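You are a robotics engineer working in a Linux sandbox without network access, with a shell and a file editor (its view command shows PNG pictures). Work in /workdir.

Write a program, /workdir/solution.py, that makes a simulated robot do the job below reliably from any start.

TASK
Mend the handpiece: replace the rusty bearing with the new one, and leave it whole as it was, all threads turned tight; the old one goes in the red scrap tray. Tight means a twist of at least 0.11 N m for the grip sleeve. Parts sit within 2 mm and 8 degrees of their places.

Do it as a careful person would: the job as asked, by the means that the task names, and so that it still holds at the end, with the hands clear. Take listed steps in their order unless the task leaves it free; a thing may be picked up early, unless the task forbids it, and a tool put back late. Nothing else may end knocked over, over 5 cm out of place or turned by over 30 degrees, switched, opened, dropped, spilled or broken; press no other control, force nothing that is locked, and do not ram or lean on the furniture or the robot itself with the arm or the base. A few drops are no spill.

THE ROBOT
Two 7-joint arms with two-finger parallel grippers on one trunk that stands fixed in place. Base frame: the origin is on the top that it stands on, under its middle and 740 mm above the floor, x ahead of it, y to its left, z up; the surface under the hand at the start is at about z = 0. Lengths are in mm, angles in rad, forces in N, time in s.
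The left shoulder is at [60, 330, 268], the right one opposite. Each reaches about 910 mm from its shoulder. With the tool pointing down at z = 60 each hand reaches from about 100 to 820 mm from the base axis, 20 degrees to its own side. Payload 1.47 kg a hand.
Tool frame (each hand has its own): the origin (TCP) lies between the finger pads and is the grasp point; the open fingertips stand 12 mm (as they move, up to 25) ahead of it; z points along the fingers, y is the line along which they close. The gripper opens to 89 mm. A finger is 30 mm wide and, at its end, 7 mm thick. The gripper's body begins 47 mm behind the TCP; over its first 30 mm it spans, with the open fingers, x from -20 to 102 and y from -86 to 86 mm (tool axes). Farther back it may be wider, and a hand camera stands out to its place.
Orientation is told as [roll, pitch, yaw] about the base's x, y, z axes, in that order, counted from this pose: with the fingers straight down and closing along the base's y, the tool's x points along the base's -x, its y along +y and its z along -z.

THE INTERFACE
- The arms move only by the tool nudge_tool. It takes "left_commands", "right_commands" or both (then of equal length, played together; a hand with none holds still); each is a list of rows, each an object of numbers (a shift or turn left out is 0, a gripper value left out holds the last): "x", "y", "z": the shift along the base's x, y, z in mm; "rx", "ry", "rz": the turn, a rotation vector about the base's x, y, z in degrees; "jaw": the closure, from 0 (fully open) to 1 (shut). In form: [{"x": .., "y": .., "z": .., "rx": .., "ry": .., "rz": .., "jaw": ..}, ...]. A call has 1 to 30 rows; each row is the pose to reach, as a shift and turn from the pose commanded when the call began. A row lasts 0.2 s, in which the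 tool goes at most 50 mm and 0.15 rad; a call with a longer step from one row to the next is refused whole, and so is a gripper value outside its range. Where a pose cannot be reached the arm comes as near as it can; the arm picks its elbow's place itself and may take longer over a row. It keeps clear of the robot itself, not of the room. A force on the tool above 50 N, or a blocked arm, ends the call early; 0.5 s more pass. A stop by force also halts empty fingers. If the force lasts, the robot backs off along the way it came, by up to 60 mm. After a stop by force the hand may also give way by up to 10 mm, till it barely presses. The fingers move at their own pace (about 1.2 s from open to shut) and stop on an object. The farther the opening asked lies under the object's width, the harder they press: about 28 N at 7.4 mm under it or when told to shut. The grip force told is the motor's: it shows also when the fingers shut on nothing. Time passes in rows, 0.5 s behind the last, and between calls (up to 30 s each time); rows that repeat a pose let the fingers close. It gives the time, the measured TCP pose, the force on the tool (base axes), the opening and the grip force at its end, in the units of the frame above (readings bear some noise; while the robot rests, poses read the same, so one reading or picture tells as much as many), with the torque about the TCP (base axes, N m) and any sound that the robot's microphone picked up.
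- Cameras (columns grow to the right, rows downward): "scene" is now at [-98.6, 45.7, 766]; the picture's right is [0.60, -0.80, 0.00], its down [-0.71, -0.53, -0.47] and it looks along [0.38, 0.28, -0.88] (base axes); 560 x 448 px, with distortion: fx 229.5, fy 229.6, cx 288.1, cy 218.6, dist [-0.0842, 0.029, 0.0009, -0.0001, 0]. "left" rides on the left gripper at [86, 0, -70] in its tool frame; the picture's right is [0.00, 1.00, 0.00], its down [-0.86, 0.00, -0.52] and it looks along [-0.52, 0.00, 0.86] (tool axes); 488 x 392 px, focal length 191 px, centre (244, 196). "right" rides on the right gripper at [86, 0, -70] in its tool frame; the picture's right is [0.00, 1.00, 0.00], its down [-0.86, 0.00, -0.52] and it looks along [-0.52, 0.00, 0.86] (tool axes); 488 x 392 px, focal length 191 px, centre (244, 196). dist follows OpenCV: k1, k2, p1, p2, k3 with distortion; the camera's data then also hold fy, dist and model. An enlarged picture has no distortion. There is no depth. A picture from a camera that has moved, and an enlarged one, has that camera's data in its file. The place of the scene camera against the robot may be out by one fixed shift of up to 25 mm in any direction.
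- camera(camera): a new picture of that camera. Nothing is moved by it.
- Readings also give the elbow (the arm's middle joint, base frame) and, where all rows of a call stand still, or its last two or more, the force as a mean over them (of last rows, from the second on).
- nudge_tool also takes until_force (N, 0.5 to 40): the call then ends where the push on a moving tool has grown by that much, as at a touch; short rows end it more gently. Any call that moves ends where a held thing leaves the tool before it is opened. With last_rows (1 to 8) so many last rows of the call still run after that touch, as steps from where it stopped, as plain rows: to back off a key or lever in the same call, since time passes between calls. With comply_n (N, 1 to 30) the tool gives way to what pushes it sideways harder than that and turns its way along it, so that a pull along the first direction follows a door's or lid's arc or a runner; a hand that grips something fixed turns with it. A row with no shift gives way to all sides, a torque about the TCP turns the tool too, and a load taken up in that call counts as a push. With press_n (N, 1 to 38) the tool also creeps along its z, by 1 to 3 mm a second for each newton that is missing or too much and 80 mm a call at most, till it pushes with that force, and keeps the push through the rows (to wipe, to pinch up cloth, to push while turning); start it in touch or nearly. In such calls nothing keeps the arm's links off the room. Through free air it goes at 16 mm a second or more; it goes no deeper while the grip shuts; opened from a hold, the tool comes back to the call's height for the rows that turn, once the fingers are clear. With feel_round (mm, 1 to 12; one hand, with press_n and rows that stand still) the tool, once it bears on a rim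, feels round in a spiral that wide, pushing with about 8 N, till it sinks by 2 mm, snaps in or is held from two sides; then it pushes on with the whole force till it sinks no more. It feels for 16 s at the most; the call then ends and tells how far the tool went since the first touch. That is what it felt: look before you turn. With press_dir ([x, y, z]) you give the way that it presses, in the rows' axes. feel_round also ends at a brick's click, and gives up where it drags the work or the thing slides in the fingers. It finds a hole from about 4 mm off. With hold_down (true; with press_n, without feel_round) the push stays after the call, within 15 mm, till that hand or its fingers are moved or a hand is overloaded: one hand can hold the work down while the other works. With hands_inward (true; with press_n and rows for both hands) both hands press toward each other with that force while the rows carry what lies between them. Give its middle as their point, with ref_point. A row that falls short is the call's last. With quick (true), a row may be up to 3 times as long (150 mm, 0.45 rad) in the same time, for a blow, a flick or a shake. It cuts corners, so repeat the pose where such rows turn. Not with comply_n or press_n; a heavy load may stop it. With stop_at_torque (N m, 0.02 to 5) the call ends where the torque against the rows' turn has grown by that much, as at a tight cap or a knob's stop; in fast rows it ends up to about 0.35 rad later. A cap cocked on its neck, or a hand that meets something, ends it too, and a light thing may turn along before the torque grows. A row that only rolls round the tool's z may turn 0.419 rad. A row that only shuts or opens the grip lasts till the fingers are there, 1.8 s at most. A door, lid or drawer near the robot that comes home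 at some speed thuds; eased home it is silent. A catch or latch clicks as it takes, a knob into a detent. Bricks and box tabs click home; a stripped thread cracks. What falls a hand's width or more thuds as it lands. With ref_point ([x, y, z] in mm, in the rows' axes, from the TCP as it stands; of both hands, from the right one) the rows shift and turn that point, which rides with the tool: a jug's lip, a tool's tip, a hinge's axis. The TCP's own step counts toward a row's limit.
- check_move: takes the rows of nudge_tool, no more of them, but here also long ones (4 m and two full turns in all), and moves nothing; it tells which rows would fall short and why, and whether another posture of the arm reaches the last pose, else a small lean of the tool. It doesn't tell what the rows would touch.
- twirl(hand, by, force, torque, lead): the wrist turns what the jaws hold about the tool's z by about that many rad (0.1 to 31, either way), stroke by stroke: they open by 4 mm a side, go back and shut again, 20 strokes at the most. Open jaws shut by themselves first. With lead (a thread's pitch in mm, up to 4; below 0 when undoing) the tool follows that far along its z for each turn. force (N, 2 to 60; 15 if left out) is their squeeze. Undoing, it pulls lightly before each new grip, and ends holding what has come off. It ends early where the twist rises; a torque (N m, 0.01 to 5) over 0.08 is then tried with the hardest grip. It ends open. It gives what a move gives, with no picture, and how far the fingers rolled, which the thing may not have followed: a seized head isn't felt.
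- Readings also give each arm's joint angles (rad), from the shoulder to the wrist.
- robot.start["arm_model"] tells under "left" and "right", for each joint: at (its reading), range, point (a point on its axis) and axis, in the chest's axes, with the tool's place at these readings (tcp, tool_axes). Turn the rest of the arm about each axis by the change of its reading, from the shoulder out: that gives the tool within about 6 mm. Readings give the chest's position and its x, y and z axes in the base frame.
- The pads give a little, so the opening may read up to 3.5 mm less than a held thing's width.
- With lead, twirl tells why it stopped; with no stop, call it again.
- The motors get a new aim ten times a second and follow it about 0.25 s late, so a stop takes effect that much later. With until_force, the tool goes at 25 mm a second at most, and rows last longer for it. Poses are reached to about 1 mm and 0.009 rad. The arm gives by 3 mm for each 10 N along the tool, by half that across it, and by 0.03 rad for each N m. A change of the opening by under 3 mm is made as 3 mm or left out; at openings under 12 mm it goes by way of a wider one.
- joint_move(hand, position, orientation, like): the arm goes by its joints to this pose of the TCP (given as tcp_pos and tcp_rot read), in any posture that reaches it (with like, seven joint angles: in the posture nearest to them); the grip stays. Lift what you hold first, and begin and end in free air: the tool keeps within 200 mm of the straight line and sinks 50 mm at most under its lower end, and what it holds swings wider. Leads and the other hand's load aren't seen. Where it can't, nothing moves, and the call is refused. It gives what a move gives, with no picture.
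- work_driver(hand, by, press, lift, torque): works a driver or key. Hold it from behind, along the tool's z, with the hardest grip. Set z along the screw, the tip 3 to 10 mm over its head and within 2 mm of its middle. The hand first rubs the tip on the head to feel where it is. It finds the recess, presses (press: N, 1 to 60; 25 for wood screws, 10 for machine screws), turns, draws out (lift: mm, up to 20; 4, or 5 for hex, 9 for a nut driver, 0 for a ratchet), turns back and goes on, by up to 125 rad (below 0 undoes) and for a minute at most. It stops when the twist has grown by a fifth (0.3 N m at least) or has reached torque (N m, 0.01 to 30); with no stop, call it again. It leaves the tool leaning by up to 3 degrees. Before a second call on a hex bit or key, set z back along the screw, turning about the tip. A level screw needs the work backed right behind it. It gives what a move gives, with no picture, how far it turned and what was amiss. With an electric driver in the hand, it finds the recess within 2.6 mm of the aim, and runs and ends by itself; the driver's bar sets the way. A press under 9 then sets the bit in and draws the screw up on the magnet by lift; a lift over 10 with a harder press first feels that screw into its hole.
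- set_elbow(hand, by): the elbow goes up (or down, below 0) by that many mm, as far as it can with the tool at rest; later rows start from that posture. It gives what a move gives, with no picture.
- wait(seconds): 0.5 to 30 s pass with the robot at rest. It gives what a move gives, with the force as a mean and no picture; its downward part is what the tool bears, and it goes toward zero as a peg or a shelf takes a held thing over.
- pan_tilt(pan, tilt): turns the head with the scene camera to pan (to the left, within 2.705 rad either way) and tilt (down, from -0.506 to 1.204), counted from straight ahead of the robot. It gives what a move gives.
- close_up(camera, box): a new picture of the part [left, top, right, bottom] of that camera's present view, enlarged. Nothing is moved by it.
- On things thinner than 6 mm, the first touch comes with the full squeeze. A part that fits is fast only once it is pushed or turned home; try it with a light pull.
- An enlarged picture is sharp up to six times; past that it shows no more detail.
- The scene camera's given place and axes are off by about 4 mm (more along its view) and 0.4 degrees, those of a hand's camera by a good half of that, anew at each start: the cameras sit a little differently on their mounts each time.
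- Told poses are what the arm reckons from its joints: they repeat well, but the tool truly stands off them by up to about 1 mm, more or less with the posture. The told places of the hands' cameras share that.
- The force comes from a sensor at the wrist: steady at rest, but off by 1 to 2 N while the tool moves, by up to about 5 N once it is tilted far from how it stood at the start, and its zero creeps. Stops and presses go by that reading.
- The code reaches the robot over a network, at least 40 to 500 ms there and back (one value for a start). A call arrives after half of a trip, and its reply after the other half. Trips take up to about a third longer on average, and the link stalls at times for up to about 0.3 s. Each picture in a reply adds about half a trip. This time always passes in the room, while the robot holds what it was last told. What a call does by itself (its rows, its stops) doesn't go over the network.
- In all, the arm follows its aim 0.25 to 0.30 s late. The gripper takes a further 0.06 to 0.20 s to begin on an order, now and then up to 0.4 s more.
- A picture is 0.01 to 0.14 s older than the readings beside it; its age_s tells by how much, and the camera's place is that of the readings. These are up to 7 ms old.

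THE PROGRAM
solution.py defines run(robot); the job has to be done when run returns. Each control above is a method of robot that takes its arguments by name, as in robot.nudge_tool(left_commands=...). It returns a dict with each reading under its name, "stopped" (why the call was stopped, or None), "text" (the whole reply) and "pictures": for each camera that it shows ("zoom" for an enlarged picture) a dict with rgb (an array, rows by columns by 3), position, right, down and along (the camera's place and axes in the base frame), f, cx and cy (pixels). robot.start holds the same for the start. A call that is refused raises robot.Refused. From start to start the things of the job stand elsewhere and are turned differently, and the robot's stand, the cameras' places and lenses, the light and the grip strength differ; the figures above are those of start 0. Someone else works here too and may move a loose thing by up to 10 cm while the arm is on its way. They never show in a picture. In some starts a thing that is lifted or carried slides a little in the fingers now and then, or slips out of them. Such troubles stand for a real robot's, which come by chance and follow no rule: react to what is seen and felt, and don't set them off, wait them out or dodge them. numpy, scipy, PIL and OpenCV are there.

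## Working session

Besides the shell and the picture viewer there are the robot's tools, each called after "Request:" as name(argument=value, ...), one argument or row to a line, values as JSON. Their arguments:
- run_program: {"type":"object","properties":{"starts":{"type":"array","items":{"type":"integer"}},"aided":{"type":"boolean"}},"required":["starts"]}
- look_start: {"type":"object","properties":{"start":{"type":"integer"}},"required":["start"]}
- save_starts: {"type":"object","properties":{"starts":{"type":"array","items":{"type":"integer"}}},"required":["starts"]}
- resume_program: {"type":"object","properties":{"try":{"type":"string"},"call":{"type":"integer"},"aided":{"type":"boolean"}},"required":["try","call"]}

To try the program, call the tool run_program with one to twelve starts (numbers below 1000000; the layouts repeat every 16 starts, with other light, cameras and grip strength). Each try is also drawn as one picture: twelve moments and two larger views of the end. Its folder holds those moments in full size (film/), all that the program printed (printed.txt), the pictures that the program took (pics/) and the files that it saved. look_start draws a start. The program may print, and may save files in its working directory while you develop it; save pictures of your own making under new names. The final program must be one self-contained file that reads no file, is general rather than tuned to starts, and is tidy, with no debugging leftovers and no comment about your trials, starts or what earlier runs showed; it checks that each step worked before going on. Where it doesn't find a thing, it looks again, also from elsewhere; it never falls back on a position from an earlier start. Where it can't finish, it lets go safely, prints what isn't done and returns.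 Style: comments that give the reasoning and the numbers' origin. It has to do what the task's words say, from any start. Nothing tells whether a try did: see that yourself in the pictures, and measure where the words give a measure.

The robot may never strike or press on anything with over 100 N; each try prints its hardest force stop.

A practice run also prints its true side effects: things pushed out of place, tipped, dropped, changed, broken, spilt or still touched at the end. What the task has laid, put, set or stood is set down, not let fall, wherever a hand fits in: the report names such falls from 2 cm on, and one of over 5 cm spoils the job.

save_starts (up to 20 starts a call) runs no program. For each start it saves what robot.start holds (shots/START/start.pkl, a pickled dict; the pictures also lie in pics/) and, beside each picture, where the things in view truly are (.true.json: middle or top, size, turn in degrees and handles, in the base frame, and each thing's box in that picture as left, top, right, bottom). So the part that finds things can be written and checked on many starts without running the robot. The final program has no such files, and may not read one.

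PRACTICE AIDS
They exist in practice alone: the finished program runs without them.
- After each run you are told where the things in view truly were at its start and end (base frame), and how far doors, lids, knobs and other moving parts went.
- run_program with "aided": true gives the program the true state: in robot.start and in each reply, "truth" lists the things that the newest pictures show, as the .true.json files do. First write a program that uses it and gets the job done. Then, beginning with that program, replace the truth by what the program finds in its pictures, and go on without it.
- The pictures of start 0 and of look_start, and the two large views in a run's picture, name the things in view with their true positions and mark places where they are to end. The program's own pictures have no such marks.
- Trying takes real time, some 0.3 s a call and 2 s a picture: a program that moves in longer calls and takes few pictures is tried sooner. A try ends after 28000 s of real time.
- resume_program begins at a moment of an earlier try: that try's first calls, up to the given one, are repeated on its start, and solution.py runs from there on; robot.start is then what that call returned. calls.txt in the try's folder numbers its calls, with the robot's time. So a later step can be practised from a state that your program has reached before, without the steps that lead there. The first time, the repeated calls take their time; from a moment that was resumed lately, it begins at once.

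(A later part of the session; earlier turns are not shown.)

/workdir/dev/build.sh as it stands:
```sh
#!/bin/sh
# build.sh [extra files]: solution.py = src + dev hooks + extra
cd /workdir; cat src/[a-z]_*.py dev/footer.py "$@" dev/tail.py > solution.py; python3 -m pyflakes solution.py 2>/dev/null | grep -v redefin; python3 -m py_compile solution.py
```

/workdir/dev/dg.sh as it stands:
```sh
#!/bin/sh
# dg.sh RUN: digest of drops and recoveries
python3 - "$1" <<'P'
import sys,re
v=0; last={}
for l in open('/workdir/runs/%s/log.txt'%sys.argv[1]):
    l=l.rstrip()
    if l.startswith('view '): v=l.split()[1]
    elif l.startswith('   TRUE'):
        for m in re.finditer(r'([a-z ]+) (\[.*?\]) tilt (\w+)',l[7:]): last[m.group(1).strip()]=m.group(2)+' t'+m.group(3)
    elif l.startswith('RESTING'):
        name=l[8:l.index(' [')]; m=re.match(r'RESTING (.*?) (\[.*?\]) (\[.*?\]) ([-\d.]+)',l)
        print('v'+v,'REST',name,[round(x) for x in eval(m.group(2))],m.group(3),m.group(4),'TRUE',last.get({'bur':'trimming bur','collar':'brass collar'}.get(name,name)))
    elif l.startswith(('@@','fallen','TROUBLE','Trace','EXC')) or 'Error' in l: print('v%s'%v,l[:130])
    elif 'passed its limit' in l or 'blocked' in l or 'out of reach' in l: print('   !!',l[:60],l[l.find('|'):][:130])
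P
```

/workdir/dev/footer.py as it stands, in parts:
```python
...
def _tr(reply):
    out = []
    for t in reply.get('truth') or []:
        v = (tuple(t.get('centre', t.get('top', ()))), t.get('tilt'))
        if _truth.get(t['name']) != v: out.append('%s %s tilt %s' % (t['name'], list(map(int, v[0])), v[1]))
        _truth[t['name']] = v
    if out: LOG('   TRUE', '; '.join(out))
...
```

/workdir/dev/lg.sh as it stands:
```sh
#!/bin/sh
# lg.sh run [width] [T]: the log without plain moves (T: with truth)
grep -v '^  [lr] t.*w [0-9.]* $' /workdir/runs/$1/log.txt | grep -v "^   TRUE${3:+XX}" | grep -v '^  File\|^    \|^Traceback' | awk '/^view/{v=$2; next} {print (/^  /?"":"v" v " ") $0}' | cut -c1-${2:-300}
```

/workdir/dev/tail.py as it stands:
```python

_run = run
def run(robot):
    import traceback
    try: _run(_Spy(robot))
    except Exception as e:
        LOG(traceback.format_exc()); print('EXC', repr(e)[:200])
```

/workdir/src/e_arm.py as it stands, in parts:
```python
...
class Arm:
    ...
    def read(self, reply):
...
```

Request:
run_program(
  starts=[64,65,66,67,68,69,70,71,72,73,74,75],
)

```text
start 64: the program ran to its end; ended at 877 s after 454 calls; force stops 0; side effects: none; picture: runs/047_start64/film.png
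truly, at the start (base frame, mm): new bearing middle [158.0, 237.0, 21.0], turned -82.0 degrees; trimming bur middle [265.0, 172.0, 169.0], turned -90.0 degrees; grip sleeve middle [265.0, 172.0, 118.0], turned -90.0 degrees; dust cap middle [265.0, 172.0, 156.0], turned -90.0 degrees; scrap top [225.0, 88.0, 4.0], turned -18.0 degrees; red scrap tray middle [225.0, 88.0, 10.0], turned -18.0 degrees; yellow lower cast middle [249.0, -57.0, 17.0], turned -90.0 degrees; handpiece leaflet middle [584.0, 172.0, 133.0], turned -90.0 degrees; upper articulator frame middle [403.0, -100.0, 10.0], turned -90.0 degrees; black mounting plate middle [250.0, -152.0, 7.0], turned -90.0 degrees; parts board middle [177.0, 218.0, 13.0], turned -82.0 degrees
truly, at the end (base frame, mm): new bearing middle [265.0, 172.0, 127.0], turned -74.0 degrees; trimming bur middle [265.0, 172.0, 169.0], turned -104.0 degrees; grip sleeve middle [265.0, 172.0, 118.0], turned 16.0 degrees; dust cap middle [265.0, 172.0, 156.0], turned -72.0 degrees; scrap top [225.0, 88.0, 4.0], turned -18.0 degrees; red scrap tray middle [225.0, 88.0, 10.0], turned -18.0 degrees; parts board middle [178.0, 217.0, 13.0], turned -82.0 degrees; handpiece leaflet middle [584.0, 172.0, 133.0], turned -90.0 degrees
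Done: the new bearing is in, the handpiece is whole and tight, the old bearing is in the tray.

start 65: the program ran to its end; ended at 876 s after 456 calls; force stops 0; side effects: none; picture: runs/047_start65/film.png
truly, at the start (base frame, mm): new bearing middle [214.0, 293.0, 21.0], turned -110.0 degrees; trimming bur middle [265.0, 172.0, 169.0], turned -90.0 degrees; grip sleeve middle [265.0, 172.0, 118.0], turned -90.0 degrees; dust cap middle [265.0, 172.0, 156.0], turned -90.0 degrees; scrap top [187.0, 152.0, 4.0], turned -180.0 degrees; parts board middle [221.0, 266.0, 13.0], turned -110.0 degrees; handpiece leaflet middle [586.0, 171.0, 133.0], turned -90.0 degrees; red scrap tray middle [187.0, 152.0, 10.0], turned -180.0 degrees
truly, at the end (base frame, mm): new bearing middle [265.0, 172.0, 127.0], turned -168.0 degrees; trimming bur middle [265.0, 172.0, 169.0], turned -109.0 degrees; grip sleeve middle [265.0, 172.0, 118.0], turned -98.0 degrees; dust cap middle [265.0, 172.0, 156.0], turned -89.0 degrees; rusty bearing middle [191.0, 153.0, 7.0], turned 167.0 degrees; scrap top [187.0, 152.0, 4.0], turned -180.0 degrees; red scrap tray middle [187.0, 152.0, 10.0], turned -180.0 degrees; parts board middle [221.0, 266.0, 13.0], turned -110.0 degrees; handpiece leaflet middle [586.0, 171.0, 133.0], turned -90.0 degrees
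Done: the new bearing is in, the handpiece is whole and tight, the old bearing is in the tray.

start 66: the program ran to its end; ended at 970 s after 463 calls; force stops 0; side effects: none; picture: runs/047_start66/film.png
truly, at the start (base frame, mm): new bearing middle [291.0, 329.0, 21.0], turned -75.0 degrees; trimming bur middle [265.0, 172.0, 169.0], turned -90.0 degrees; grip sleeve middle [265.0, 172.0, 118.0], turned -90.0 degrees; dust cap middle [265.0, 172.0, 156.0], turned -90.0 degrees; scrap top [350.0, 180.0, 4.0], turned -91.0 degrees; yellow lower cast middle [249.0, -57.0, 17.0], turned -90.0 degrees; red scrap tray middle [350.0, 180.0, 10.0], turned -91.0 degrees; upper articulator frame middle [403.0, -100.0, 10.0], turned -90.0 degrees; handpiece leaflet middle [584.0, 172.0, 133.0], turned -90.0 degrees; black mounting plate middle [250.0, -152.0, 7.0], turned -90.0 degrees; parts board middle [312.0, 312.0, 13.0], turned -75.0 degrees
truly, at the end (base frame, mm): trimming bur middle [265.0, 172.0, 169.0], turned -109.0 degrees; grip sleeve middle [265.0, 172.0, 118.0], turned -79.0 degrees; dust cap middle [265.0, 172.0, 156.0], turned -86.0 degrees; scrap top [350.0, 180.0, 4.0], turned -91.0 degrees; red scrap tray middle [350.0, 180.0, 10.0], turned -91.0 degrees; parts board middle [313.0, 312.0, 13.0], turned -75.0 degrees; handpiece leaflet middle [584.0, 172.0, 133.0], turned -90.0 degrees
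Done: the new bearing is in, the handpiece is whole and tight, the old bearing is in the tray.

start 67: the program ran to its end; ended at 909 s after 457 calls; force stops 0; side effects: none; picture: runs/047_start67/film.png
truly, at the start (base frame, mm): new bearing middle [284.0, 269.0, 21.0], turned -53.0 degrees; trimming bur middle [265.0, 172.0, 169.0], turned -90.0 degrees; grip sleeve middle [265.0, 172.0, 118.0], turned -90.0 degrees; dust cap middle [265.0, 172.0, 156.0], turned -90.0 degrees; scrap top [196.0, 107.0, 4.0], turned 47.0 degrees; yellow lower cast middle [249.0, -57.0, 17.0], turned -90.0 degrees; red scrap tray middle [196.0, 107.0, 10.0], turned 47.0 degrees; parts board middle [310.0, 261.0, 13.0], turned -53.0 degrees; upper articulator frame middle [403.0, -100.0, 10.0], turned -90.0 degrees; handpiece leaflet middle [584.0, 172.0, 133.0], turned -90.0 degrees; black mounting plate middle [250.0, -152.0, 7.0], turned -90.0 degrees
truly, at the end (base frame, mm): trimming bur middle [265.0, 172.0, 169.0], turned -106.0 degrees; grip sleeve middle [265.0, 172.0, 118.0], turned -77.0 degrees; dust cap middle [265.0, 172.0, 156.0], turned -81.0 degrees; scrap top [196.0, 107.0, 4.0], turned 47.0 degrees; red scrap tray middle [196.0, 107.0, 10.0], turned 47.0 degrees; parts board middle [310.0, 261.0, 13.0], turned -53.0 degrees; handpiece leaflet middle [584.0, 172.0, 133.0], turned -90.0 degrees
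Done: the new bearing is in, the handpiece is whole and tight, the old bearing is in the tray.

start 68: the program ran to its end; ended at 940 s after 471 calls; force stops 0; side effects: none; picture: runs/047_start68/film.png
truly, at the start (base frame, mm): new bearing middle [302.0, 488.0, 21.0], turned -104.0 degrees; trimming bur middle [215.0, 422.0, 169.0], turned -90.0 degrees; grip sleeve middle [215.0, 422.0, 118.0], turned -90.0 degrees; dust cap middle [215.0, 422.0, 156.0], turned -90.0 degrees; scrap top [106.0, 592.0, 4.0], turned 3.0 degrees; lower articulator frame middle [250.0, -20.0, 14.0], turned -90.0 degrees; red post middle [364.0, -136.0, 50.0], turned -90.0 degrees; cross bar middle [385.0, -20.0, 4.0], turned -90.0 degrees; upper articulator frame middle [353.0, 150.0, 10.0], turned -90.0 degrees; articulator leaflet middle [579.0, -20.0, 133.0], turned -90.0 degrees; red scrap tray middle [106.0, 592.0, 10.0], turned 3.0 degrees; black mounting plate middle [200.0, 98.0, 7.0], turned -90.0 degrees; pin table middle [316.0, -136.0, 15.0], turned -90.0 degrees; yellow lower cast middle [199.0, 193.0, 17.0], turned -90.0 degrees
truly, at the end (base frame, mm): trimming bur middle [215.0, 422.0, 169.0], turned -83.0 degrees; grip sleeve middle [215.0, 422.0, 118.0], turned -90.0 degrees; dust cap middle [215.0, 422.0, 156.0], turned -74.0 degrees; scrap top [106.0, 592.0, 4.0], turned 3.0 degrees; parts board middle [312.0, 463.0, 13.0], turned -104.0 degrees; red scrap tray middle [106.0, 592.0, 10.0], turned 3.0 degrees; handpiece leaflet middle [534.0, 422.0, 133.0], turned -90.0 degrees; flask clamp middle [245.0, -685.0, 103.0], turned -90.0 degrees
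Done: the new bearing is in, the handpiece is whole and tight, the old bearing is in the tray.

start 69: the program ran to its end; ended at 1042 s after 462 calls; force stops 0; side effects: none; picture: runs/047_start69/film.png
truly, at the start (base frame, mm): trimming bur middle [265.0, 172.0, 169.0], turned -90.0 degrees; grip sleeve middle [265.0, 172.0, 118.0], turned -90.0 degrees; dust cap middle [265.0, 172.0, 156.0], turned -90.0 degrees; scrap top [339.0, 105.0, 4.0], turned -142.0 degrees; parts board middle [341.0, 295.0, 13.0], turned -75.0 degrees
truly, at the end (base frame, mm): trimming bur middle [265.0, 172.0, 169.0], turned -97.0 degrees; grip sleeve middle [265.0, 172.0, 118.0], turned -88.0 degrees; dust cap middle [265.0, 172.0, 156.0], turned -89.0 degrees; scrap top [339.0, 105.0, 4.0], turned -142.0 degrees; red scrap tray middle [339.0, 105.0, 10.0], turned -142.0 degrees; parts board middle [341.0, 295.0, 13.0], turned -75.0 degrees
Done: the new bearing is in, the handpiece is whole and tight, the old bearing is in the tray.

start 70: the program ran to its end; ended at 849 s after 438 calls; force stops 0; side effects: none; picture: runs/047_start70/film.png
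truly, at the start (base frame, mm): new bearing middle [311.0, 246.0, 21.0], turned -69.0 degrees; trimming bur middle [265.0, 172.0, 169.0], turned -90.0 degrees; grip sleeve middle [265.0, 172.0, 118.0], turned -90.0 degrees; dust cap middle [265.0, 172.0, 156.0], turned -90.0 degrees; scrap top [214.0, 93.0, 4.0], turned 42.0 degrees
truly, at the end (base frame, mm): new bearing middle [265.0, 172.0, 127.0], turned -145.0 degrees; trimming bur middle [265.0, 172.0, 169.0], turned -103.0 degrees; grip sleeve middle [265.0, 172.0, 118.0], turned -79.0 degrees; dust cap middle [265.0, 172.0, 156.0], turned -63.0 degrees; scrap top [214.0, 93.0, 4.0], turned 42.0 degrees; parts board middle [334.0, 231.0, 13.0], turned -69.0 degrees; red scrap tray middle [214.0, 93.0, 10.0], turned 42.0 degrees
Done: the new bearing is in, the handpiece is whole and tight, the old bearing is in the tray.

start 71: the program ran to its end; ended at 993 s after 451 calls; force stops 0; side effects: none; picture: runs/047_start71/film.png
truly, at the start (base frame, mm): trimming bur middle [265.0, 172.0, 169.0], turned -90.0 degrees; grip sleeve middle [265.0, 172.0, 118.0], turned -90.0 degrees; dust cap middle [265.0, 172.0, 156.0], turned -90.0 degrees; scrap top [233.0, 79.0, 4.0], turned -176.0 degrees
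truly, at the end (base frame, mm): trimming bur middle [265.0, 172.0, 169.0], turned -85.0 degrees; grip sleeve middle [265.0, 172.0, 118.0], turned -87.0 degrees; dust cap middle [265.0, 172.0, 156.0], turned -90.0 degrees; scrap top [233.0, 79.0, 4.0], turned -176.0 degrees; red scrap tray middle [233.0, 79.0, 10.0], turned -176.0 degrees; parts board middle [405.0, 162.0, 13.0], turned -128.0 degrees
Done: the new bearing is in, the handpiece is whole and tight, the old bearing is in the tray.

start 72: the program ran to its end; ended at 1048 s after 593 calls; force stops 0; side effects: none; picture: runs/047_start72/film.png
truly, at the start (base frame, mm): new bearing middle [211.0, 295.0, 21.0], turned -84.0 degrees; trimming bur middle [265.0, 172.0, 169.0], turned -90.0 degrees; grip sleeve middle [265.0, 172.0, 118.0], turned -90.0 degrees; dust cap middle [265.0, 172.0, 156.0], turned -90.0 degrees; scrap top [302.0, 82.0, 4.0], turned -132.0 degrees; parts board middle [229.0, 275.0, 13.0], turned -84.0 degrees; red scrap tray middle [302.0, 82.0, 10.0], turned -132.0 degrees; yellow lower cast middle [249.0, -57.0, 17.0], turned -90.0 degrees
truly, at the end (base frame, mm): new bearing middle [265.0, 172.0, 127.0], turned -73.0 degrees; trimming bur middle [265.0, 172.0, 169.0], turned -62.0 degrees; grip sleeve middle [265.0, 172.0, 118.0], turned -82.0 degrees; dust cap middle [265.0, 172.0, 156.0], turned 70.0 degrees; scrap top [302.0, 82.0, 4.0], turned -132.0 degrees; red scrap tray middle [302.0, 82.0, 10.0], turned -132.0 degrees; parts board middle [229.0, 275.0, 13.0], turned -84.0 degrees; handpiece leaflet middle [584.0, 172.0, 133.0], turned -90.0 degrees
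Done: the new bearing is in, the handpiece is whole and tight, the old bearing is in the tray.

start 73: the program ran to its end; ended at 895 s after 460 calls; force stops 0; side effects: none; picture: runs/047_start73/film.png
truly, at the start (base frame, mm): trimming bur middle [165.0, 172.0, 169.0], turned -90.0 degrees; grip sleeve middle [165.0, 172.0, 118.0], turned -90.0 degrees; dust cap middle [165.0, 172.0, 156.0], turned -90.0 degrees; scrap top [223.0, 96.0, 4.0], turned -143.0 degrees; handpiece leaflet middle [507.0, 167.0, 133.0], turned -90.0 degrees; upper articulator frame middle [303.0, -100.0, 10.0], turned -90.0 degrees
truly, at the end (base frame, mm): trimming bur middle [165.0, 172.0, 169.0], turned -80.0 degrees; grip sleeve middle [165.0, 172.0, 118.0], turned -97.0 degrees; dust cap middle [165.0, 172.0, 156.0], turned -91.0 degrees; scrap top [223.0, 96.0, 4.0], turned -143.0 degrees; red scrap tray middle [223.0, 96.0, 10.0], turned -143.0 degrees; parts board middle [70.0, 179.0, 13.0], turned -84.0 degrees; guide pin middle [314.0, -554.0, 61.0], turned -90.0 degrees; plaster mould middle [155.0, -651.0, 14.0], turned -90.0 degrees; gold flask bottom middle [155.0, -773.0, 17.0], turned -90.0 degrees; yellow lower cast middle [149.0, -57.0, 17.0], turned -90.0 degrees
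Done: the new bearing is in, the handpiece is whole and tight, the old bearing is in the tray.

start 74: the program ran to its end; ended at 1036 s after 452 calls; force stops 0; side effects: none; picture: runs/047_start74/film.png
truly, at the start (base frame, mm): trimming bur middle [265.0, 222.0, 169.0], turned -90.0 degrees; grip sleeve middle [265.0, 222.0, 118.0], turned -90.0 degrees; dust cap middle [265.0, 222.0, 156.0], turned -90.0 degrees; scrap top [180.0, 204.0, 4.0], turned -161.0 degrees; parts board middle [336.0, 357.0, 13.0], turned -88.0 degrees
truly, at the end (base frame, mm): trimming bur middle [265.0, 222.0, 169.0], turned -93.0 degrees; grip sleeve middle [265.0, 222.0, 118.0], turned -86.0 degrees; dust cap middle [265.0, 222.0, 156.0], turned -91.0 degrees; rusty bearing middle [178.0, 205.0, 7.0], turned -102.0 degrees; scrap top [180.0, 204.0, 4.0], turned -161.0 degrees; red scrap tray middle [180.0, 204.0, 10.0], turned -161.0 degrees; parts board middle [337.0, 357.0, 13.0], turned -87.0 degrees; handpiece leaflet middle [584.0, 222.0, 133.0], turned -90.0 degrees
Done: the new bearing is in, the handpiece is whole and tight, the old bearing is in the tray.

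start 75: the program ran to its end; ended at 906 s after 434 calls; force stops 0; side effects: none; picture: runs/047_start75/film.png
truly, at the start (base frame, mm): trimming bur middle [265.0, 172.0, 169.0], turned -90.0 degrees; grip sleeve middle [265.0, 172.0, 118.0], turned -90.0 degrees; dust cap middle [265.0, 172.0, 156.0], turned -90.0 degrees; scrap top [228.0, 82.0, 4.0], turned 140.0 degrees; yellow lower cast middle [249.0, -57.0, 17.0], turned -90.0 degrees; red scrap tray middle [228.0, 82.0, 10.0], turned 140.0 degrees; parts board middle [347.0, 210.0, 13.0], turned -63.0 degrees; upper articulator frame middle [403.0, -100.0, 10.0], turned -90.0 degrees; handpiece leaflet middle [584.0, 172.0, 133.0], turned -90.0 degrees; black mounting plate middle [250.0, -152.0, 7.0], turned -90.0 degrees
truly, at the end (base frame, mm): trimming bur middle [265.0, 172.0, 169.0], turned -86.0 degrees; grip sleeve middle [265.0, 172.0, 118.0], turned -80.0 degrees; dust cap middle [265.0, 172.0, 156.0], turned -89.0 degrees; scrap top [228.0, 82.0, 4.0], turned 140.0 degrees; parts board middle [347.0, 210.0, 13.0], turned -63.0 degrees; red scrap tray middle [228.0, 82.0, 10.0], turned 140.0 degrees; handpiece leaflet middle [584.0, 172.0, 133.0], turned -90.0 degrees
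Done: the new bearing is in, the handpiece is whole and tight, the old bearing is in the tray.
```

```bash
cd /workdir && cp solution.py dev/final_047.py; ls runs/047_start64 runs/047_start64/film; cat runs/047_start64/printed.txt; grep -n "twirl" runs/047_start64/calls.txt | cut -c1-250; sed -n 1,5p runs/047_start64/calls.txt | cut -c1-250
```

```text
runs/047_start64:
calls.txt
film
film.png
pics
printed.txt
solution.py

runs/047_start64/film:
00_0s.png
01_28s.png
02_71s.png
03_98s.png
04_140s.png
05_194s.png
06_291s.png
07_366s.png
08_504s.png
09_622s.png
10_824s.png
11_877s.png
Done: the new bearing is in, the handpiece is whole and tight, the old bearing is in the tray.
106:106 176.9 s twirl
108:108 193.5 s twirl
110:110 210.1 s twirl
112:112 226.7 s twirl
114:114 243.3 s twirl
116:116 259.9 s twirl
118:118 274.4 s twirl
338:338 652.0 s twirl
340:340 666.3 s twirl
342:342 680.5 s twirl
344:344 694.7 s twirl
346:346 708.9 s twirl
348:348 723.0 s twirl
350:350 743.0 s twirl
1 3.5 s joint_move
2 4.8 s joint_move
3 5.8 s nudge_tool
4 5.8 s close_up
5 6.3 s close_up
```

View /workdir/runs/047_start64/film.png

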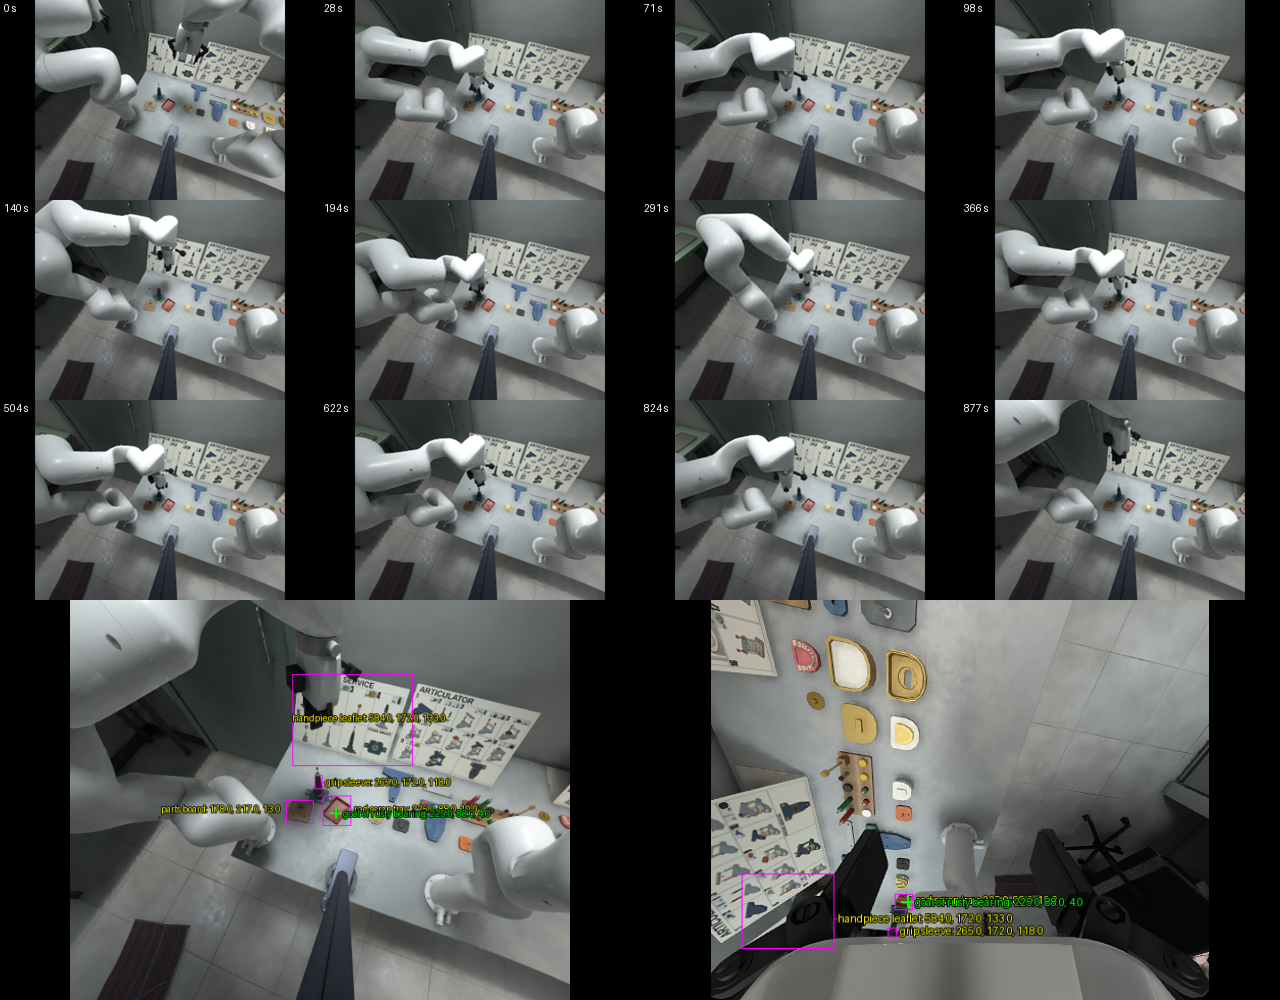

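```bash
cd /workdir && sed -i "s/v = (tuple(t.get('centre', t.get('top', ()))), t.get('tilt'))/v = (tuple(t.get('centre', t.get('top', ()))), t.get('tilt'))\n        if t['name'] == 'grip sleeve' and _truth.get('turn') != t.get('turn'): _truth['turn'] = t.get('turn'); LOG('   TURN', {k: x for k, x in t.items() if k not in ('box', 'name')})/" dev/footer.py && dev/build.sh; ls shots | head -3; python3 -c "
import json,glob
f=glob.glob('/workdir/shots/*/pics/*.true.json')[0]; print(open(f).read()[:900])"
```

```text
0
1
10
{"time_s": 0.0, "things": [{"name": "new bearing", "centre": [284.0, 269.0, 21.0], "size": [13.0, 12.0, 5.0], "yaw": -53.0, "tilt": 0, "foot_top_z": [18.0, 23.0]}, {"name": "grip sleeve", "centre": [265.0, 172.0, 118.0], "size": [25.0, 24.0, 64.0], "yaw": -90.0, "tilt": 0, "foot_top_z": [86.0, 150.0], "box": [285, 188, 293, 204]}, {"name": "dust cap", "centre": [265.0, 172.0, 156.0], "size": [13.0, 13.0, 10.0], "yaw": -90.0, "tilt": 0, "foot_top_z": [151.0, 161.0]}, {"name": "scrap", "top": [196.0, 107.0, 4.0], "size": [84.0, 64.0], "yaw": 47.0}]}
```

```bash
cd /workdir && sed -i "s/t.get('turn')/t.get('yaw')/g" dev/footer.py && dev/build.sh
```

```text
(no output)
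```

Request:
run_program(
  starts=[64,72],
  aided=true,
)

```text
start 64: the program ran to its end; ended at 850 s after 441 calls; force stops 0; side effects: none; picture: runs/048_start64/film.png
truly, at the start (base frame, mm): new bearing middle [158.0, 237.0, 21.0], turned -82.0 degrees; trimming bur middle [265.0, 172.0, 169.0], turned -90.0 degrees; grip sleeve middle [265.0, 172.0, 118.0], turned -90.0 degrees; dust cap middle [265.0, 172.0, 156.0], turned -90.0 degrees; scrap top [225.0, 88.0, 4.0], turned -18.0 degrees; red scrap tray middle [225.0, 88.0, 10.0], turned -18.0 degrees; yellow lower cast middle [249.0, -57.0, 17.0], turned -90.0 degrees; handpiece leaflet middle [584.0, 172.0, 133.0], turned -90.0 degrees; upper articulator frame middle [403.0, -100.0, 10.0], turned -90.0 degrees; black mounting plate middle [250.0, -152.0, 7.0], turned -90.0 degrees; parts board middle [177.0, 218.0, 13.0], turned -82.0 degrees
truly, at the end (base frame, mm): new bearing middle [265.0, 172.0, 127.0], turned -74.0 degrees; trimming bur middle [265.0, 172.0, 169.0], turned -105.0 degrees; grip sleeve middle [265.0, 172.0, 118.0], turned -51.0 degrees; dust cap middle [265.0, 172.0, 156.0], turned -86.0 degrees; scrap top [225.0, 88.0, 4.0], turned -18.0 degrees; red scrap tray middle [225.0, 88.0, 10.0], turned -18.0 degrees; parts board middle [177.0, 217.0, 13.0], turned -82.0 degrees; handpiece leaflet middle [584.0, 172.0, 133.0], turned -90.0 degrees
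Done: the new bearing is in, the handpiece is whole and tight, the old bearing is in the tray.

start 72: the program ran to its end; ended at 1060 s after 596 calls; force stops 0; side effects: none; picture: runs/048_start72/film.png
truly, at the start (base frame, mm): new bearing middle [211.0, 295.0, 21.0], turned -84.0 degrees; trimming bur middle [265.0, 172.0, 169.0], turned -90.0 degrees; grip sleeve middle [265.0, 172.0, 118.0], turned -90.0 degrees; dust cap middle [265.0, 172.0, 156.0], turned -90.0 degrees; scrap top [302.0, 82.0, 4.0], turned -132.0 degrees; parts board middle [229.0, 275.0, 13.0], turned -84.0 degrees; red scrap tray middle [302.0, 82.0, 10.0], turned -132.0 degrees; yellow lower cast middle [249.0, -57.0, 17.0], turned -90.0 degrees
truly, at the end (base frame, mm): new bearing middle [265.0, 172.0, 127.0], turned -74.0 degrees; trimming bur middle [265.0, 172.0, 169.0], turned -105.0 degrees; grip sleeve middle [265.0, 172.0, 118.0], turned -79.0 degrees; dust cap middle [265.0, 172.0, 156.0], turned 38.0 degrees; scrap top [302.0, 82.0, 4.0], turned -132.0 degrees; red scrap tray middle [302.0, 82.0, 10.0], turned -132.0 degrees; parts board middle [229.0, 275.0, 13.0], turned -84.0 degrees; handpiece leaflet middle [584.0, 172.0, 133.0], turned -90.0 degrees
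Done: the new bearing is in, the handpiece is whole and tight, the old bearing is in the tray.
```

```bash
cd /workdir && grep "TURN\|twist\|==== step\|TROUBLE\|stance" runs/048_start64/log.txt | cut -c1-170 | awk '/remove grip/,/remove collar/ {print} /install grip/,/install dust/ {print}' | head -90; dev/lg.sh 048_start72 150 | grep "step\|TROUBLE\|ease" | head -60
```

```text
==== step remove grip sleeve 5
stance [298.0, 282.0, 36.0] 0.92 0.0 -1.84 30.0 30
stance [298.0, 282.0, 36.0] 1.53 0.0 -3.07 49.0 30
stance [264.51, 171.64, 120.0] 0.0 0.0 -0.0 30.0 30
stance [264.66, 171.89, 120.0] 0.0 0.0 -0.0 30.0 30
   TURN {'centre': [265.0, 172.0, 119.0], 'size': [25.0, 24.0, 64.0], 'yaw': 80.0, 'tilt': 0, 'foot_top_z': [87.0, 151.0]}
   TURN {'centre': [265.0, 172.0, 119.0], 'size': [25.0, 24.0, 64.0], 'yaw': -114.0, 'tilt': 0, 'foot_top_z': [87.0, 151.0]}
   TURN {'centre': [265.0, 172.0, 119.0], 'size': [25.0, 24.0, 64.0], 'yaw': 52.0, 'tilt': 0, 'foot_top_z': [87.0, 151.0]}
   TURN {'centre': [265.0, 172.0, 120.0], 'size': [25.0, 24.0, 64.0], 'yaw': -141.0, 'tilt': 0, 'foot_top_z': [88.0, 152.0]}
   TURN {'centre': [265.0, 172.0, 120.0], 'size': [25.0, 24.0, 64.0], 'yaw': 25.0, 'tilt': 0, 'foot_top_z': [88.0, 152.0]}
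   TURN {'centre': [265.0, 172.0, 121.0], 'size': [25.0, 24.0, 64.0], 'yaw': -169.0, 'tilt': 0, 'foot_top_z': [89.0, 153.0]}
   TURN {'centre': [265.0, 172.0, 126.0], 'size': [25.0, 24.0, 64.0], 'yaw': -2.0, 'tilt': 0, 'foot_top_z': [94.0, 158.0]}
   TURN {'centre': [298.0, 283.0, 208.0], 'size': [25.0, 24.0, 64.0], 'yaw': 28.0, 'tilt': 0, 'foot_top_z': [176.0, 240.0]}
==== step remove collar 5
==== step install grip sleeve 5
stance [298.0, 282.0, 36.0] 0.92 0.0 -1.84 30.0 30
stance [298.0, 282.0, 36.0] 0.92 0.0 -0.0 34.89 30
stance [264.52, 172.11, 120.0] 0.0 -0.0 -0.0 30.0 30
   TURN {'centre': [265.0, 173.0, 208.0], 'size': [25.0, 24.0, 64.0], 'yaw': -50.0, 'tilt': 0, 'foot_top_z': [176.0, 240.0]}
   TURN {'centre': [265.0, 172.0, 121.0], 'size': [25.0, 24.0, 64.0], 'yaw': -49.0, 'tilt': 0, 'foot_top_z': [89.0, 153.0]}
   TURN {'centre': [265.0, 172.0, 121.0], 'size': [25.0, 24.0, 64.0], 'yaw': 144.0, 'tilt': 0, 'foot_top_z': [89.0, 153.0]}
   TURN {'centre': [265.0, 172.0, 120.0], 'size': [25.0, 24.0, 64.0], 'yaw': -22.0, 'tilt': 0, 'foot_top_z': [88.0, 152.0]}
   TURN {'centre': [265.0, 172.0, 120.0], 'size': [25.0, 24.0, 64.0], 'yaw': 171.0, 'tilt': 0, 'foot_top_z': [88.0, 152.0]}
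   TURN {'centre': [265.0, 172.0, 119.0], 'size': [25.0, 24.0, 64.0], 'yaw': 5.0, 'tilt': 0, 'foot_top_z': [87.0, 151.0]}
   TURN {'centre': [265.0, 172.0, 119.0], 'size': [25.0, 24.0, 64.0], 'yaw': -160.0, 'tilt': 0, 'foot_top_z': [87.0, 151.0]}
   TURN {'centre': [265.0, 172.0, 118.0], 'size': [25.0, 24.0, 64.0], 'yaw': 33.0, 'tilt': 0, 'foot_top_z': [86.0, 150.0]}
   TURN {'centre': [265.0, 172.0, 118.0], 'size': [25.0, 24.0, 64.0], 'yaw': -51.0, 'tilt': 0, 'foot_top_z': [86.0, 150.0]}
  l t730 c351 [264.5, 171.9, 122.7] b-52 tilt [7.0, -4.0] F [-0.1, 0.6, 0.7] q137 [0.5, 0.1, -0.3] w 36.3 fingers rolled: 1.431 | strokes: 3 | stopped: the twist at the w
twist -0.918:0.17
==== step install dust cap 5
v ==== step survey 5
v4 ==== step measure_camera 5
v11 ==== step remove bur 5
v13 ease 0.0 198.7:0.1(0) 199.7:0.3(1) 200.6:-0.5(0)
v18 ==== step remove dust cap 5
v21 ease 0.0 176.2:-0.1(1) 176.2:-2.6(1) 176.3:-7.4(3) 176.3:-9.6(5) 176.2:-12.9(2) 176.3:-16.1(2) 176.3:-18.4(4) 177.7:-18.9(2)
v23 ease 0.0 177.3:0.4(0) 178.3:0.1(0)
v23 ease 0.0 178.3:0.1(0) 180.0:-0.3(0)
v24 ==== step remove grip sleeve 5
v27 ease 0.0 124.4:0.0(1) 124.4:-2.9(1) 124.4:-6.4(2) 124.4:-6.4(2)
v27 ease 0.0 130.4:-0.5(1) 131.4:-0.3(1) 133.0:-0.2(0)
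v28 ==== step remove collar 5
v31 ease 0.0 155.7:-0.3(0) 156.6:-0.2(0) 157.4:-0.5(1)
v32 ==== step remove rusty bearing 5
v34 ease 0.6 141.4:0.4(1) 141.8:-5.1(3) 144.3:-10.6(3) 147.0:-9.6(0) 149.5:-9.4(1) 151.5:-8.9(1) 153.9:-9.1(0) 156.4:-9.8(1) 158.8:-6.7(0)
v35 ease 0.6 159.8:-0.1(0) 160.2:-7.5(3) 162.6:-8.3(2) 165.0:-8.5(0) 167.7:-9.1(1) 170.0:-8.6(1) 172.6:-8.7(2) 175.2:-8.7(0)
v36 ease 0.6 176.8:-0.2(0) 177.2:-7.7(3) 181.6:-0.1(0) 184.6:0.1(0)
v39 ==== step install new bearing 5
v44 ease 0.39 180.8:0.5(1) 179.7:4.4(2) 178.2:7.6(3) 176.1:9.1(2)
v44 ease 0.58 175.5:3.0(0) 175.1:6.8(2) 172.2:5.6(1)
v45 ease 0.6 170.0:-0.2(0) 169.7:4.9(2) 167.7:5.3(2) 165.0:9.2(4) 162.8:7.3(1) 160.4:7.4(2) 157.2:7.1(1) 154.1:9.1(3) 151.6:7.8(1) 149.1:7.8(2) 146.5:
v46 ==== step install collar 5
v49 TROUBLE the part has left the fingers
v50 ==== step install collar 4
v70 ==== step install grip sleeve 5
v75 ease 0.3 127.2:-0.3(0) 126.0:-0.4(1) 125.1:0.6(4) 125.1:5.4(3) 125.0:7.4(4) 125.1:6.3(1) 125.0:9.5(5)
v77 ==== step install dust cap 5
v83 ease 0.0 186.5:0.5(0) 186.4:2.8(0) 186.4:5.4(2) 186.3:7.7(3) 186.3:10.4(2) 186.2:12.6(3) 186.2:15.1(4) 186.2:17.2(5) 186.1:18.6(4) 186.1:19.7(4) 1
v83 ==== step install bur 5
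v89 ease 0.0 208.4:1.2(0) 208.4:3.3(0) 208.4:5.0(1) 208.4:6.9(2)
```

```bash
cd /workdir && for r in 048_start72 045_start51 043_start45 041_start7 042_start13; do echo == $r; L=$(grep -n "TROUBLE the part has left" runs/$r/log.txt | cut -d: -f1); for l in $L; do sed -n "$((l-9)),$((l))p" runs/$r/log.txt | grep -v "^stance\|^view" | cut -c1-230; echo; done; done; dev/dg.sh 048_start72
```

```text
== 048_start72
  l t586 c333 [327.5, 313.8, 26.2] b58 tilt [-3.0, -1.0] F [-0.8, 0.4, -0.2] q137 [-0.0, 0.1, 1.0] w 26.4 
  l t588 c334 [327.4, 313.7, 26.1] b58 tilt [5.0, 3.0] F [-0.5, 0.3, -0.2] q137 [-0.0, 0.1, 1.0] w 12.0 
   TRUE brass collar [327, 314, 30] tilt 0
  l t590 c335 [327.0, 313.8, 52.1] b58 tilt [5.0, 3.0] F [-0.6, 0.0, -0.1] q137 [-0.0, 0.1, 1.0] w 12.0 
   TRUE brass collar [327, 314, 180] tilt 0
  l t592 c336 [327.2, 313.6, 201.8] b58 tilt [5.0, 3.0] F [-0.9, 0.0, -0.2] q137 [0.0, 0.0, 1.0] w 12.0 
   TRUE brass collar [337, 331, 8] tilt 87
  l t593 c337 [313.1, 253.6, 202.2] b20 tilt [5.0, 2.0] F [-0.6, 0.1, -0.2] q137 [0.2, 0.0, 0.6] w 0.0 heard: thud | stopped in row 6 (left hand): the held thing left the tool; the commanded pose is now the measured one
TROUBLE the part has left the fingers

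== 045_start51
  l t63 c42 [264.9, 172.6, 229.6] b-38 tilt [-2.0, -3.0] F [0.1, 0.1, -0.2] q137 [0.7, -0.1, 0.1] w 5.7 
   TRUE trimming bur [265, 172, 211] tilt 0
  l t64 c43 [265.2, 171.5, 238.2] b-38 tilt [-2.0, -3.0] F [-0.3, 0.1, -0.5] q137 [0.7, -0.1, 0.1] w 5.7 
@@@@ dropping bur [264.98, 171.4, 184.4]
   TRUE trimming bur [413, 287, 3] tilt 91
  l t65 c44 [314.0, 244.9, 237.9] b-18 tilt [-4.0, 3.0] F [-0.3, 0.4, -0.4] q137 [0.5, -0.2, 0.1] w 12.9 heard: thud, thud
   TRUE trimming bur [413, 287, 2] tilt 88
  l t66 c45 [314.0, 244.8, 238.0] b-18 tilt [-4.0, 3.0] F [-0.4, 0.1, -0.3] q137 [0.5, -0.2, 0.1] w 0.0 
TROUBLE the part has left the fingers

   TRUE brass collar [265, 172, 135] tilt 0
  l t438 c224 [265.5, 172.4, 157.1] b-38 tilt [-5.0, -3.0] F [-0.6, 0.0, -0.2] q137 [0.3, 0.3, -0.2] w 12.2 
ease 0.0 155.3:0.0(0) 156.0:-0.1(0) 157.1:-0.1(0)
   TRUE brass collar [265, 172, 169] tilt 0
  l t441 c225 [265.5, 172.6, 191.0] b-38 tilt [-5.0, -3.0] F [-0.5, -0.1, -0.3] q137 [0.3, 0.3, -0.2] w 12.2 
   TRUE brass collar [265, 172, 181] tilt 0
  l t442 c226 [265.2, 172.9, 202.9] b-38 tilt [-5.0, -3.0] F [-0.6, -0.1, -0.4] q137 [0.3, 0.3, -0.2] w 12.2 
   TRUE brass collar [398, 228, 5] tilt 5
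  l t445 c227 [415.4, 226.5, 202.0] b-146 tilt [-2.0, -1.0] F [-0.7, -0.3, -0.1] q137 [0.5, -0.2, -2.2] w 0.0 heard: thud | stopped in row 16 (left hand): the held thing left the tool; the commanded pose is now the measured one
TROUBLE the part has left the fingers

tray again [196.0, 108.0, 0.0] 0.85
   TRUE rusty bearing [197, 108, 222] tilt 0
  l t637 c339 [197.2, 107.8, 237.6] b-15 tilt [1.0, -3.0] F [-0.6, 0.2, 0.5] q137 [0.5, 0.4, 0.5] w 12.9 
   TRUE rusty bearing [195, 108, 95] tilt 0
  l t639 c340 [195.5, 108.1, 110.1] b-15 tilt [2.0, -4.0] F [-0.6, 0.2, 0.4] q137 [0.6, 0.5, 0.5] w 12.5 
@@@@ dropping rusty bearing [195.35, 108.08, 91.18]
   TRUE rusty bearing [195, 106, 7] tilt 0
  l t640 c341 [195.3, 107.8, 96.0] b-15 tilt [1.0, -3.0] F [-0.3, 0.1, 0.7] q137 [0.6, 0.5, 0.5] w 20.5 
  l t642 c342 [195.2, 107.8, 96.0] b-15 tilt [1.0, -3.0] F [-0.3, 0.1, 0.7] q137 [0.6, 0.5, 0.5] w 0.0 
TROUBLE the part has left the fingers

== 043_start45
  l t353 c153 [435.8, 151.7, 201.7] b-157 tilt [2.0, 3.0] F [-0.5, -0.3, 0.0] q137 [0.7, -0.3, -2.2] w 12.0 
   TRUE brass collar [436, 152, 216] tilt 0
  l t354 c155 [435.6, 151.3, 238.2] b-157 tilt [2.0, 3.0] F [-0.3, -0.1, 0.0] q137 [0.7, -0.3, -2.2] w 12.0 
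==== step remove collar 4
spot cost 242.06 [406.0, 288.0]
   TRUE brass collar [431, 202, 5] tilt 4
  l t357 c156 [430.3, 210.0, 238.6] b-68 tilt [1.0, -3.0] F [-0.3, -0.2, 0.2] q137 [0.5, -0.2, -0.8] w 0.0 heard: thud | stopped in row 13 (left hand): the held thing left the tool; the commanded pose is now the measured one
TROUBLE the part has left the fingers

== 041_start7
  l t60 c38 [264.5, 171.7, 222.2] b-38 tilt [-4.0, 3.0] F [0.0, -0.2, 0.3] q137 [0.7, -0.1, 0.0] w 18.7 
  l t61 c39 [264.5, 171.7, 222.2] b-38 tilt [-4.0, 3.0] F [-0.1, 0.0, 0.3] q137 [0.7, -0.1, 0.0] w 18.7 
  l t63 c40 [264.8, 172.4, 196.7] b-38 tilt [-2.0, -2.0] F [-0.2, -0.1, 0.1] q137 [0.7, -0.1, 0.0] w 18.7 
  l t64 c41 [264.8, 172.4, 196.7] b-38 tilt [-2.0, -2.0] F [-0.2, 0.0, 0.3] q137 [0.7, -0.1, 0.0] w 4.8 
   TRUE trimming bur [265, 172, 171] tilt 0
  l t66 c42 [264.7, 172.5, 198.4] b-38 tilt [-2.0, -2.0] F [-0.1, 0.1, 0.2] q137 [0.7, -0.1, 0.0] w 4.8 
ease 0.0 196.7:0.2(0) 198.4:0.1(0)
   TRUE trimming bur [265, 172, 169] tilt 0
  l t68 c43 [265.1, 172.1, 219.2] b-38 tilt [-2.0, -2.0] F [0.0, 0.2, 0.5] q137 [0.7, -0.1, 0.0] w 0.0 
TROUBLE the part has left the fingers

== 042_start13
   TRUE trimming bur [265, 222, 189] tilt 0
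  l t66 c42 [265.4, 222.0, 216.9] b-27 tilt [-1.0, -2.0] F [-0.2, 0.7, -0.1] q137 [0.6, -0.1, 0.1] w 5.1 
   TRUE trimming bur [265, 221, 187] tilt 2
  l t66 c43 [265.5, 222.1, 229.4] b-27 tilt [-2.0, 3.0] F [0.0, 0.2, 0.0] q137 [0.6, -0.1, 0.1] w 5.5 
   TRUE trimming bur [264, 222, 195] tilt 2
  l t67 c44 [265.0, 222.2, 237.4] b-27 tilt [-1.0, 4.0] F [0.0, 0.1, -0.2] q137 [0.6, -0.1, 0.1] w 5.5 
   TRUE trimming bur [325, 275, 10] tilt 93
  l t69 c45 [325.4, 335.6, 238.0] b1 tilt [-3.0, -3.0] F [-0.1, 0.0, 0.3] q137 [0.3, -0.3, 0.2] w 0.0 heard: thud | stopped in row 5 (left hand): the held thing left the tool; the commanded pose is now the measured one
TROUBLE the part has left the fingers

v49 TROUBLE the part has left the fingers
v56 REST collar [333, 338, 6] [-0.78, -0.62, 0.0] 0.8 TRUE [333, 338, 6] t90
v57 fallen collar lonely False plumb True squared True ahead 1.0
v63 REST collar [326, 326, 4] [0.01, -0.0, 1.0] 0.89 TRUE [326, 326, 4] t180
```

```bash
cd /workdir && python3 - <<'E'
import re,glob
n=0
for f in sorted(glob.glob('runs/0[34][0-9]_*/log.txt')):
    if f[5:8]<'037': continue
    n+=1
    for l in open(f):
        m=re.match(r'held (.*?) (\[.*?\]) ([-\d.]+) was (\[.*?\])',l)
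        if m:
            a,b=eval(m.group(2)),eval(m.group(4))
            if abs(a[2]-b[2])>1.6 and float(m.group(3))>0.35: print(f[5:-8],m.group(1),round(a[2]-b[2],1),m.group(3),a)
print(n)
E
```

```text
037_start10 grip sleeve 9.8 0.86 [-0.3, 0.16, 46.14]
037_start15 grip sleeve -1.7 0.84 [-0.0, 0.16, 34.45]
037_start17 bur -1.7 0.54 [-0.0, -0.35, 58.2]
040_start2 dust cap -3.0 0.41 [-8.17, 0.59, 12.98]
040_start2 dust cap -11.0 0.5 [-7.87, 0.82, 5.09]
040_start2 dust cap -10.6 0.49 [-7.81, 0.01, 5.37]
041_start13 bur 8.8 0.84 [0.2, 0.03, 62.55]
041_start9 bur 2.0 0.75 [2.4, 0.41, 55.82]
041_start9 bur -1.9 0.68 [2.24, 0.71, 53.92]
042_start9 grip sleeve -2.0 0.68 [0.0, -0.25, 33.78]
044_start57 bur 12.1 0.63 [3.65, -0.11, 66.18]
044_start57 collar 2.9 0.84 [-0.54, -0.03, 29.17]
044_start59 bur 1.8 0.56 [-0.4, 0.55, 55.67]
044_start59 bur -2.0 0.62 [-0.4, 0.44, 53.69]
045_start51 bur -3.0 0.52 [-0.07, -1.51, 51.18]
045_start51 grip sleeve 1.7 0.66 [0.0, 0.02, 37.32]
045_start60 bur 1.8 0.69 [-0.13, 0.61, 55.05]
045_start62 grip sleeve -2.0 0.85 [-0.0, 0.1, 33.87]
045_start63 bur 1.7 0.73 [1.29, 0.47, 55.84]
048_start72 bur 1.6 0.69 [1.2, 0.22, 55.67]
048_start72 bur 10.8 0.76 [1.82, 1.75, 64.78]
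66
```

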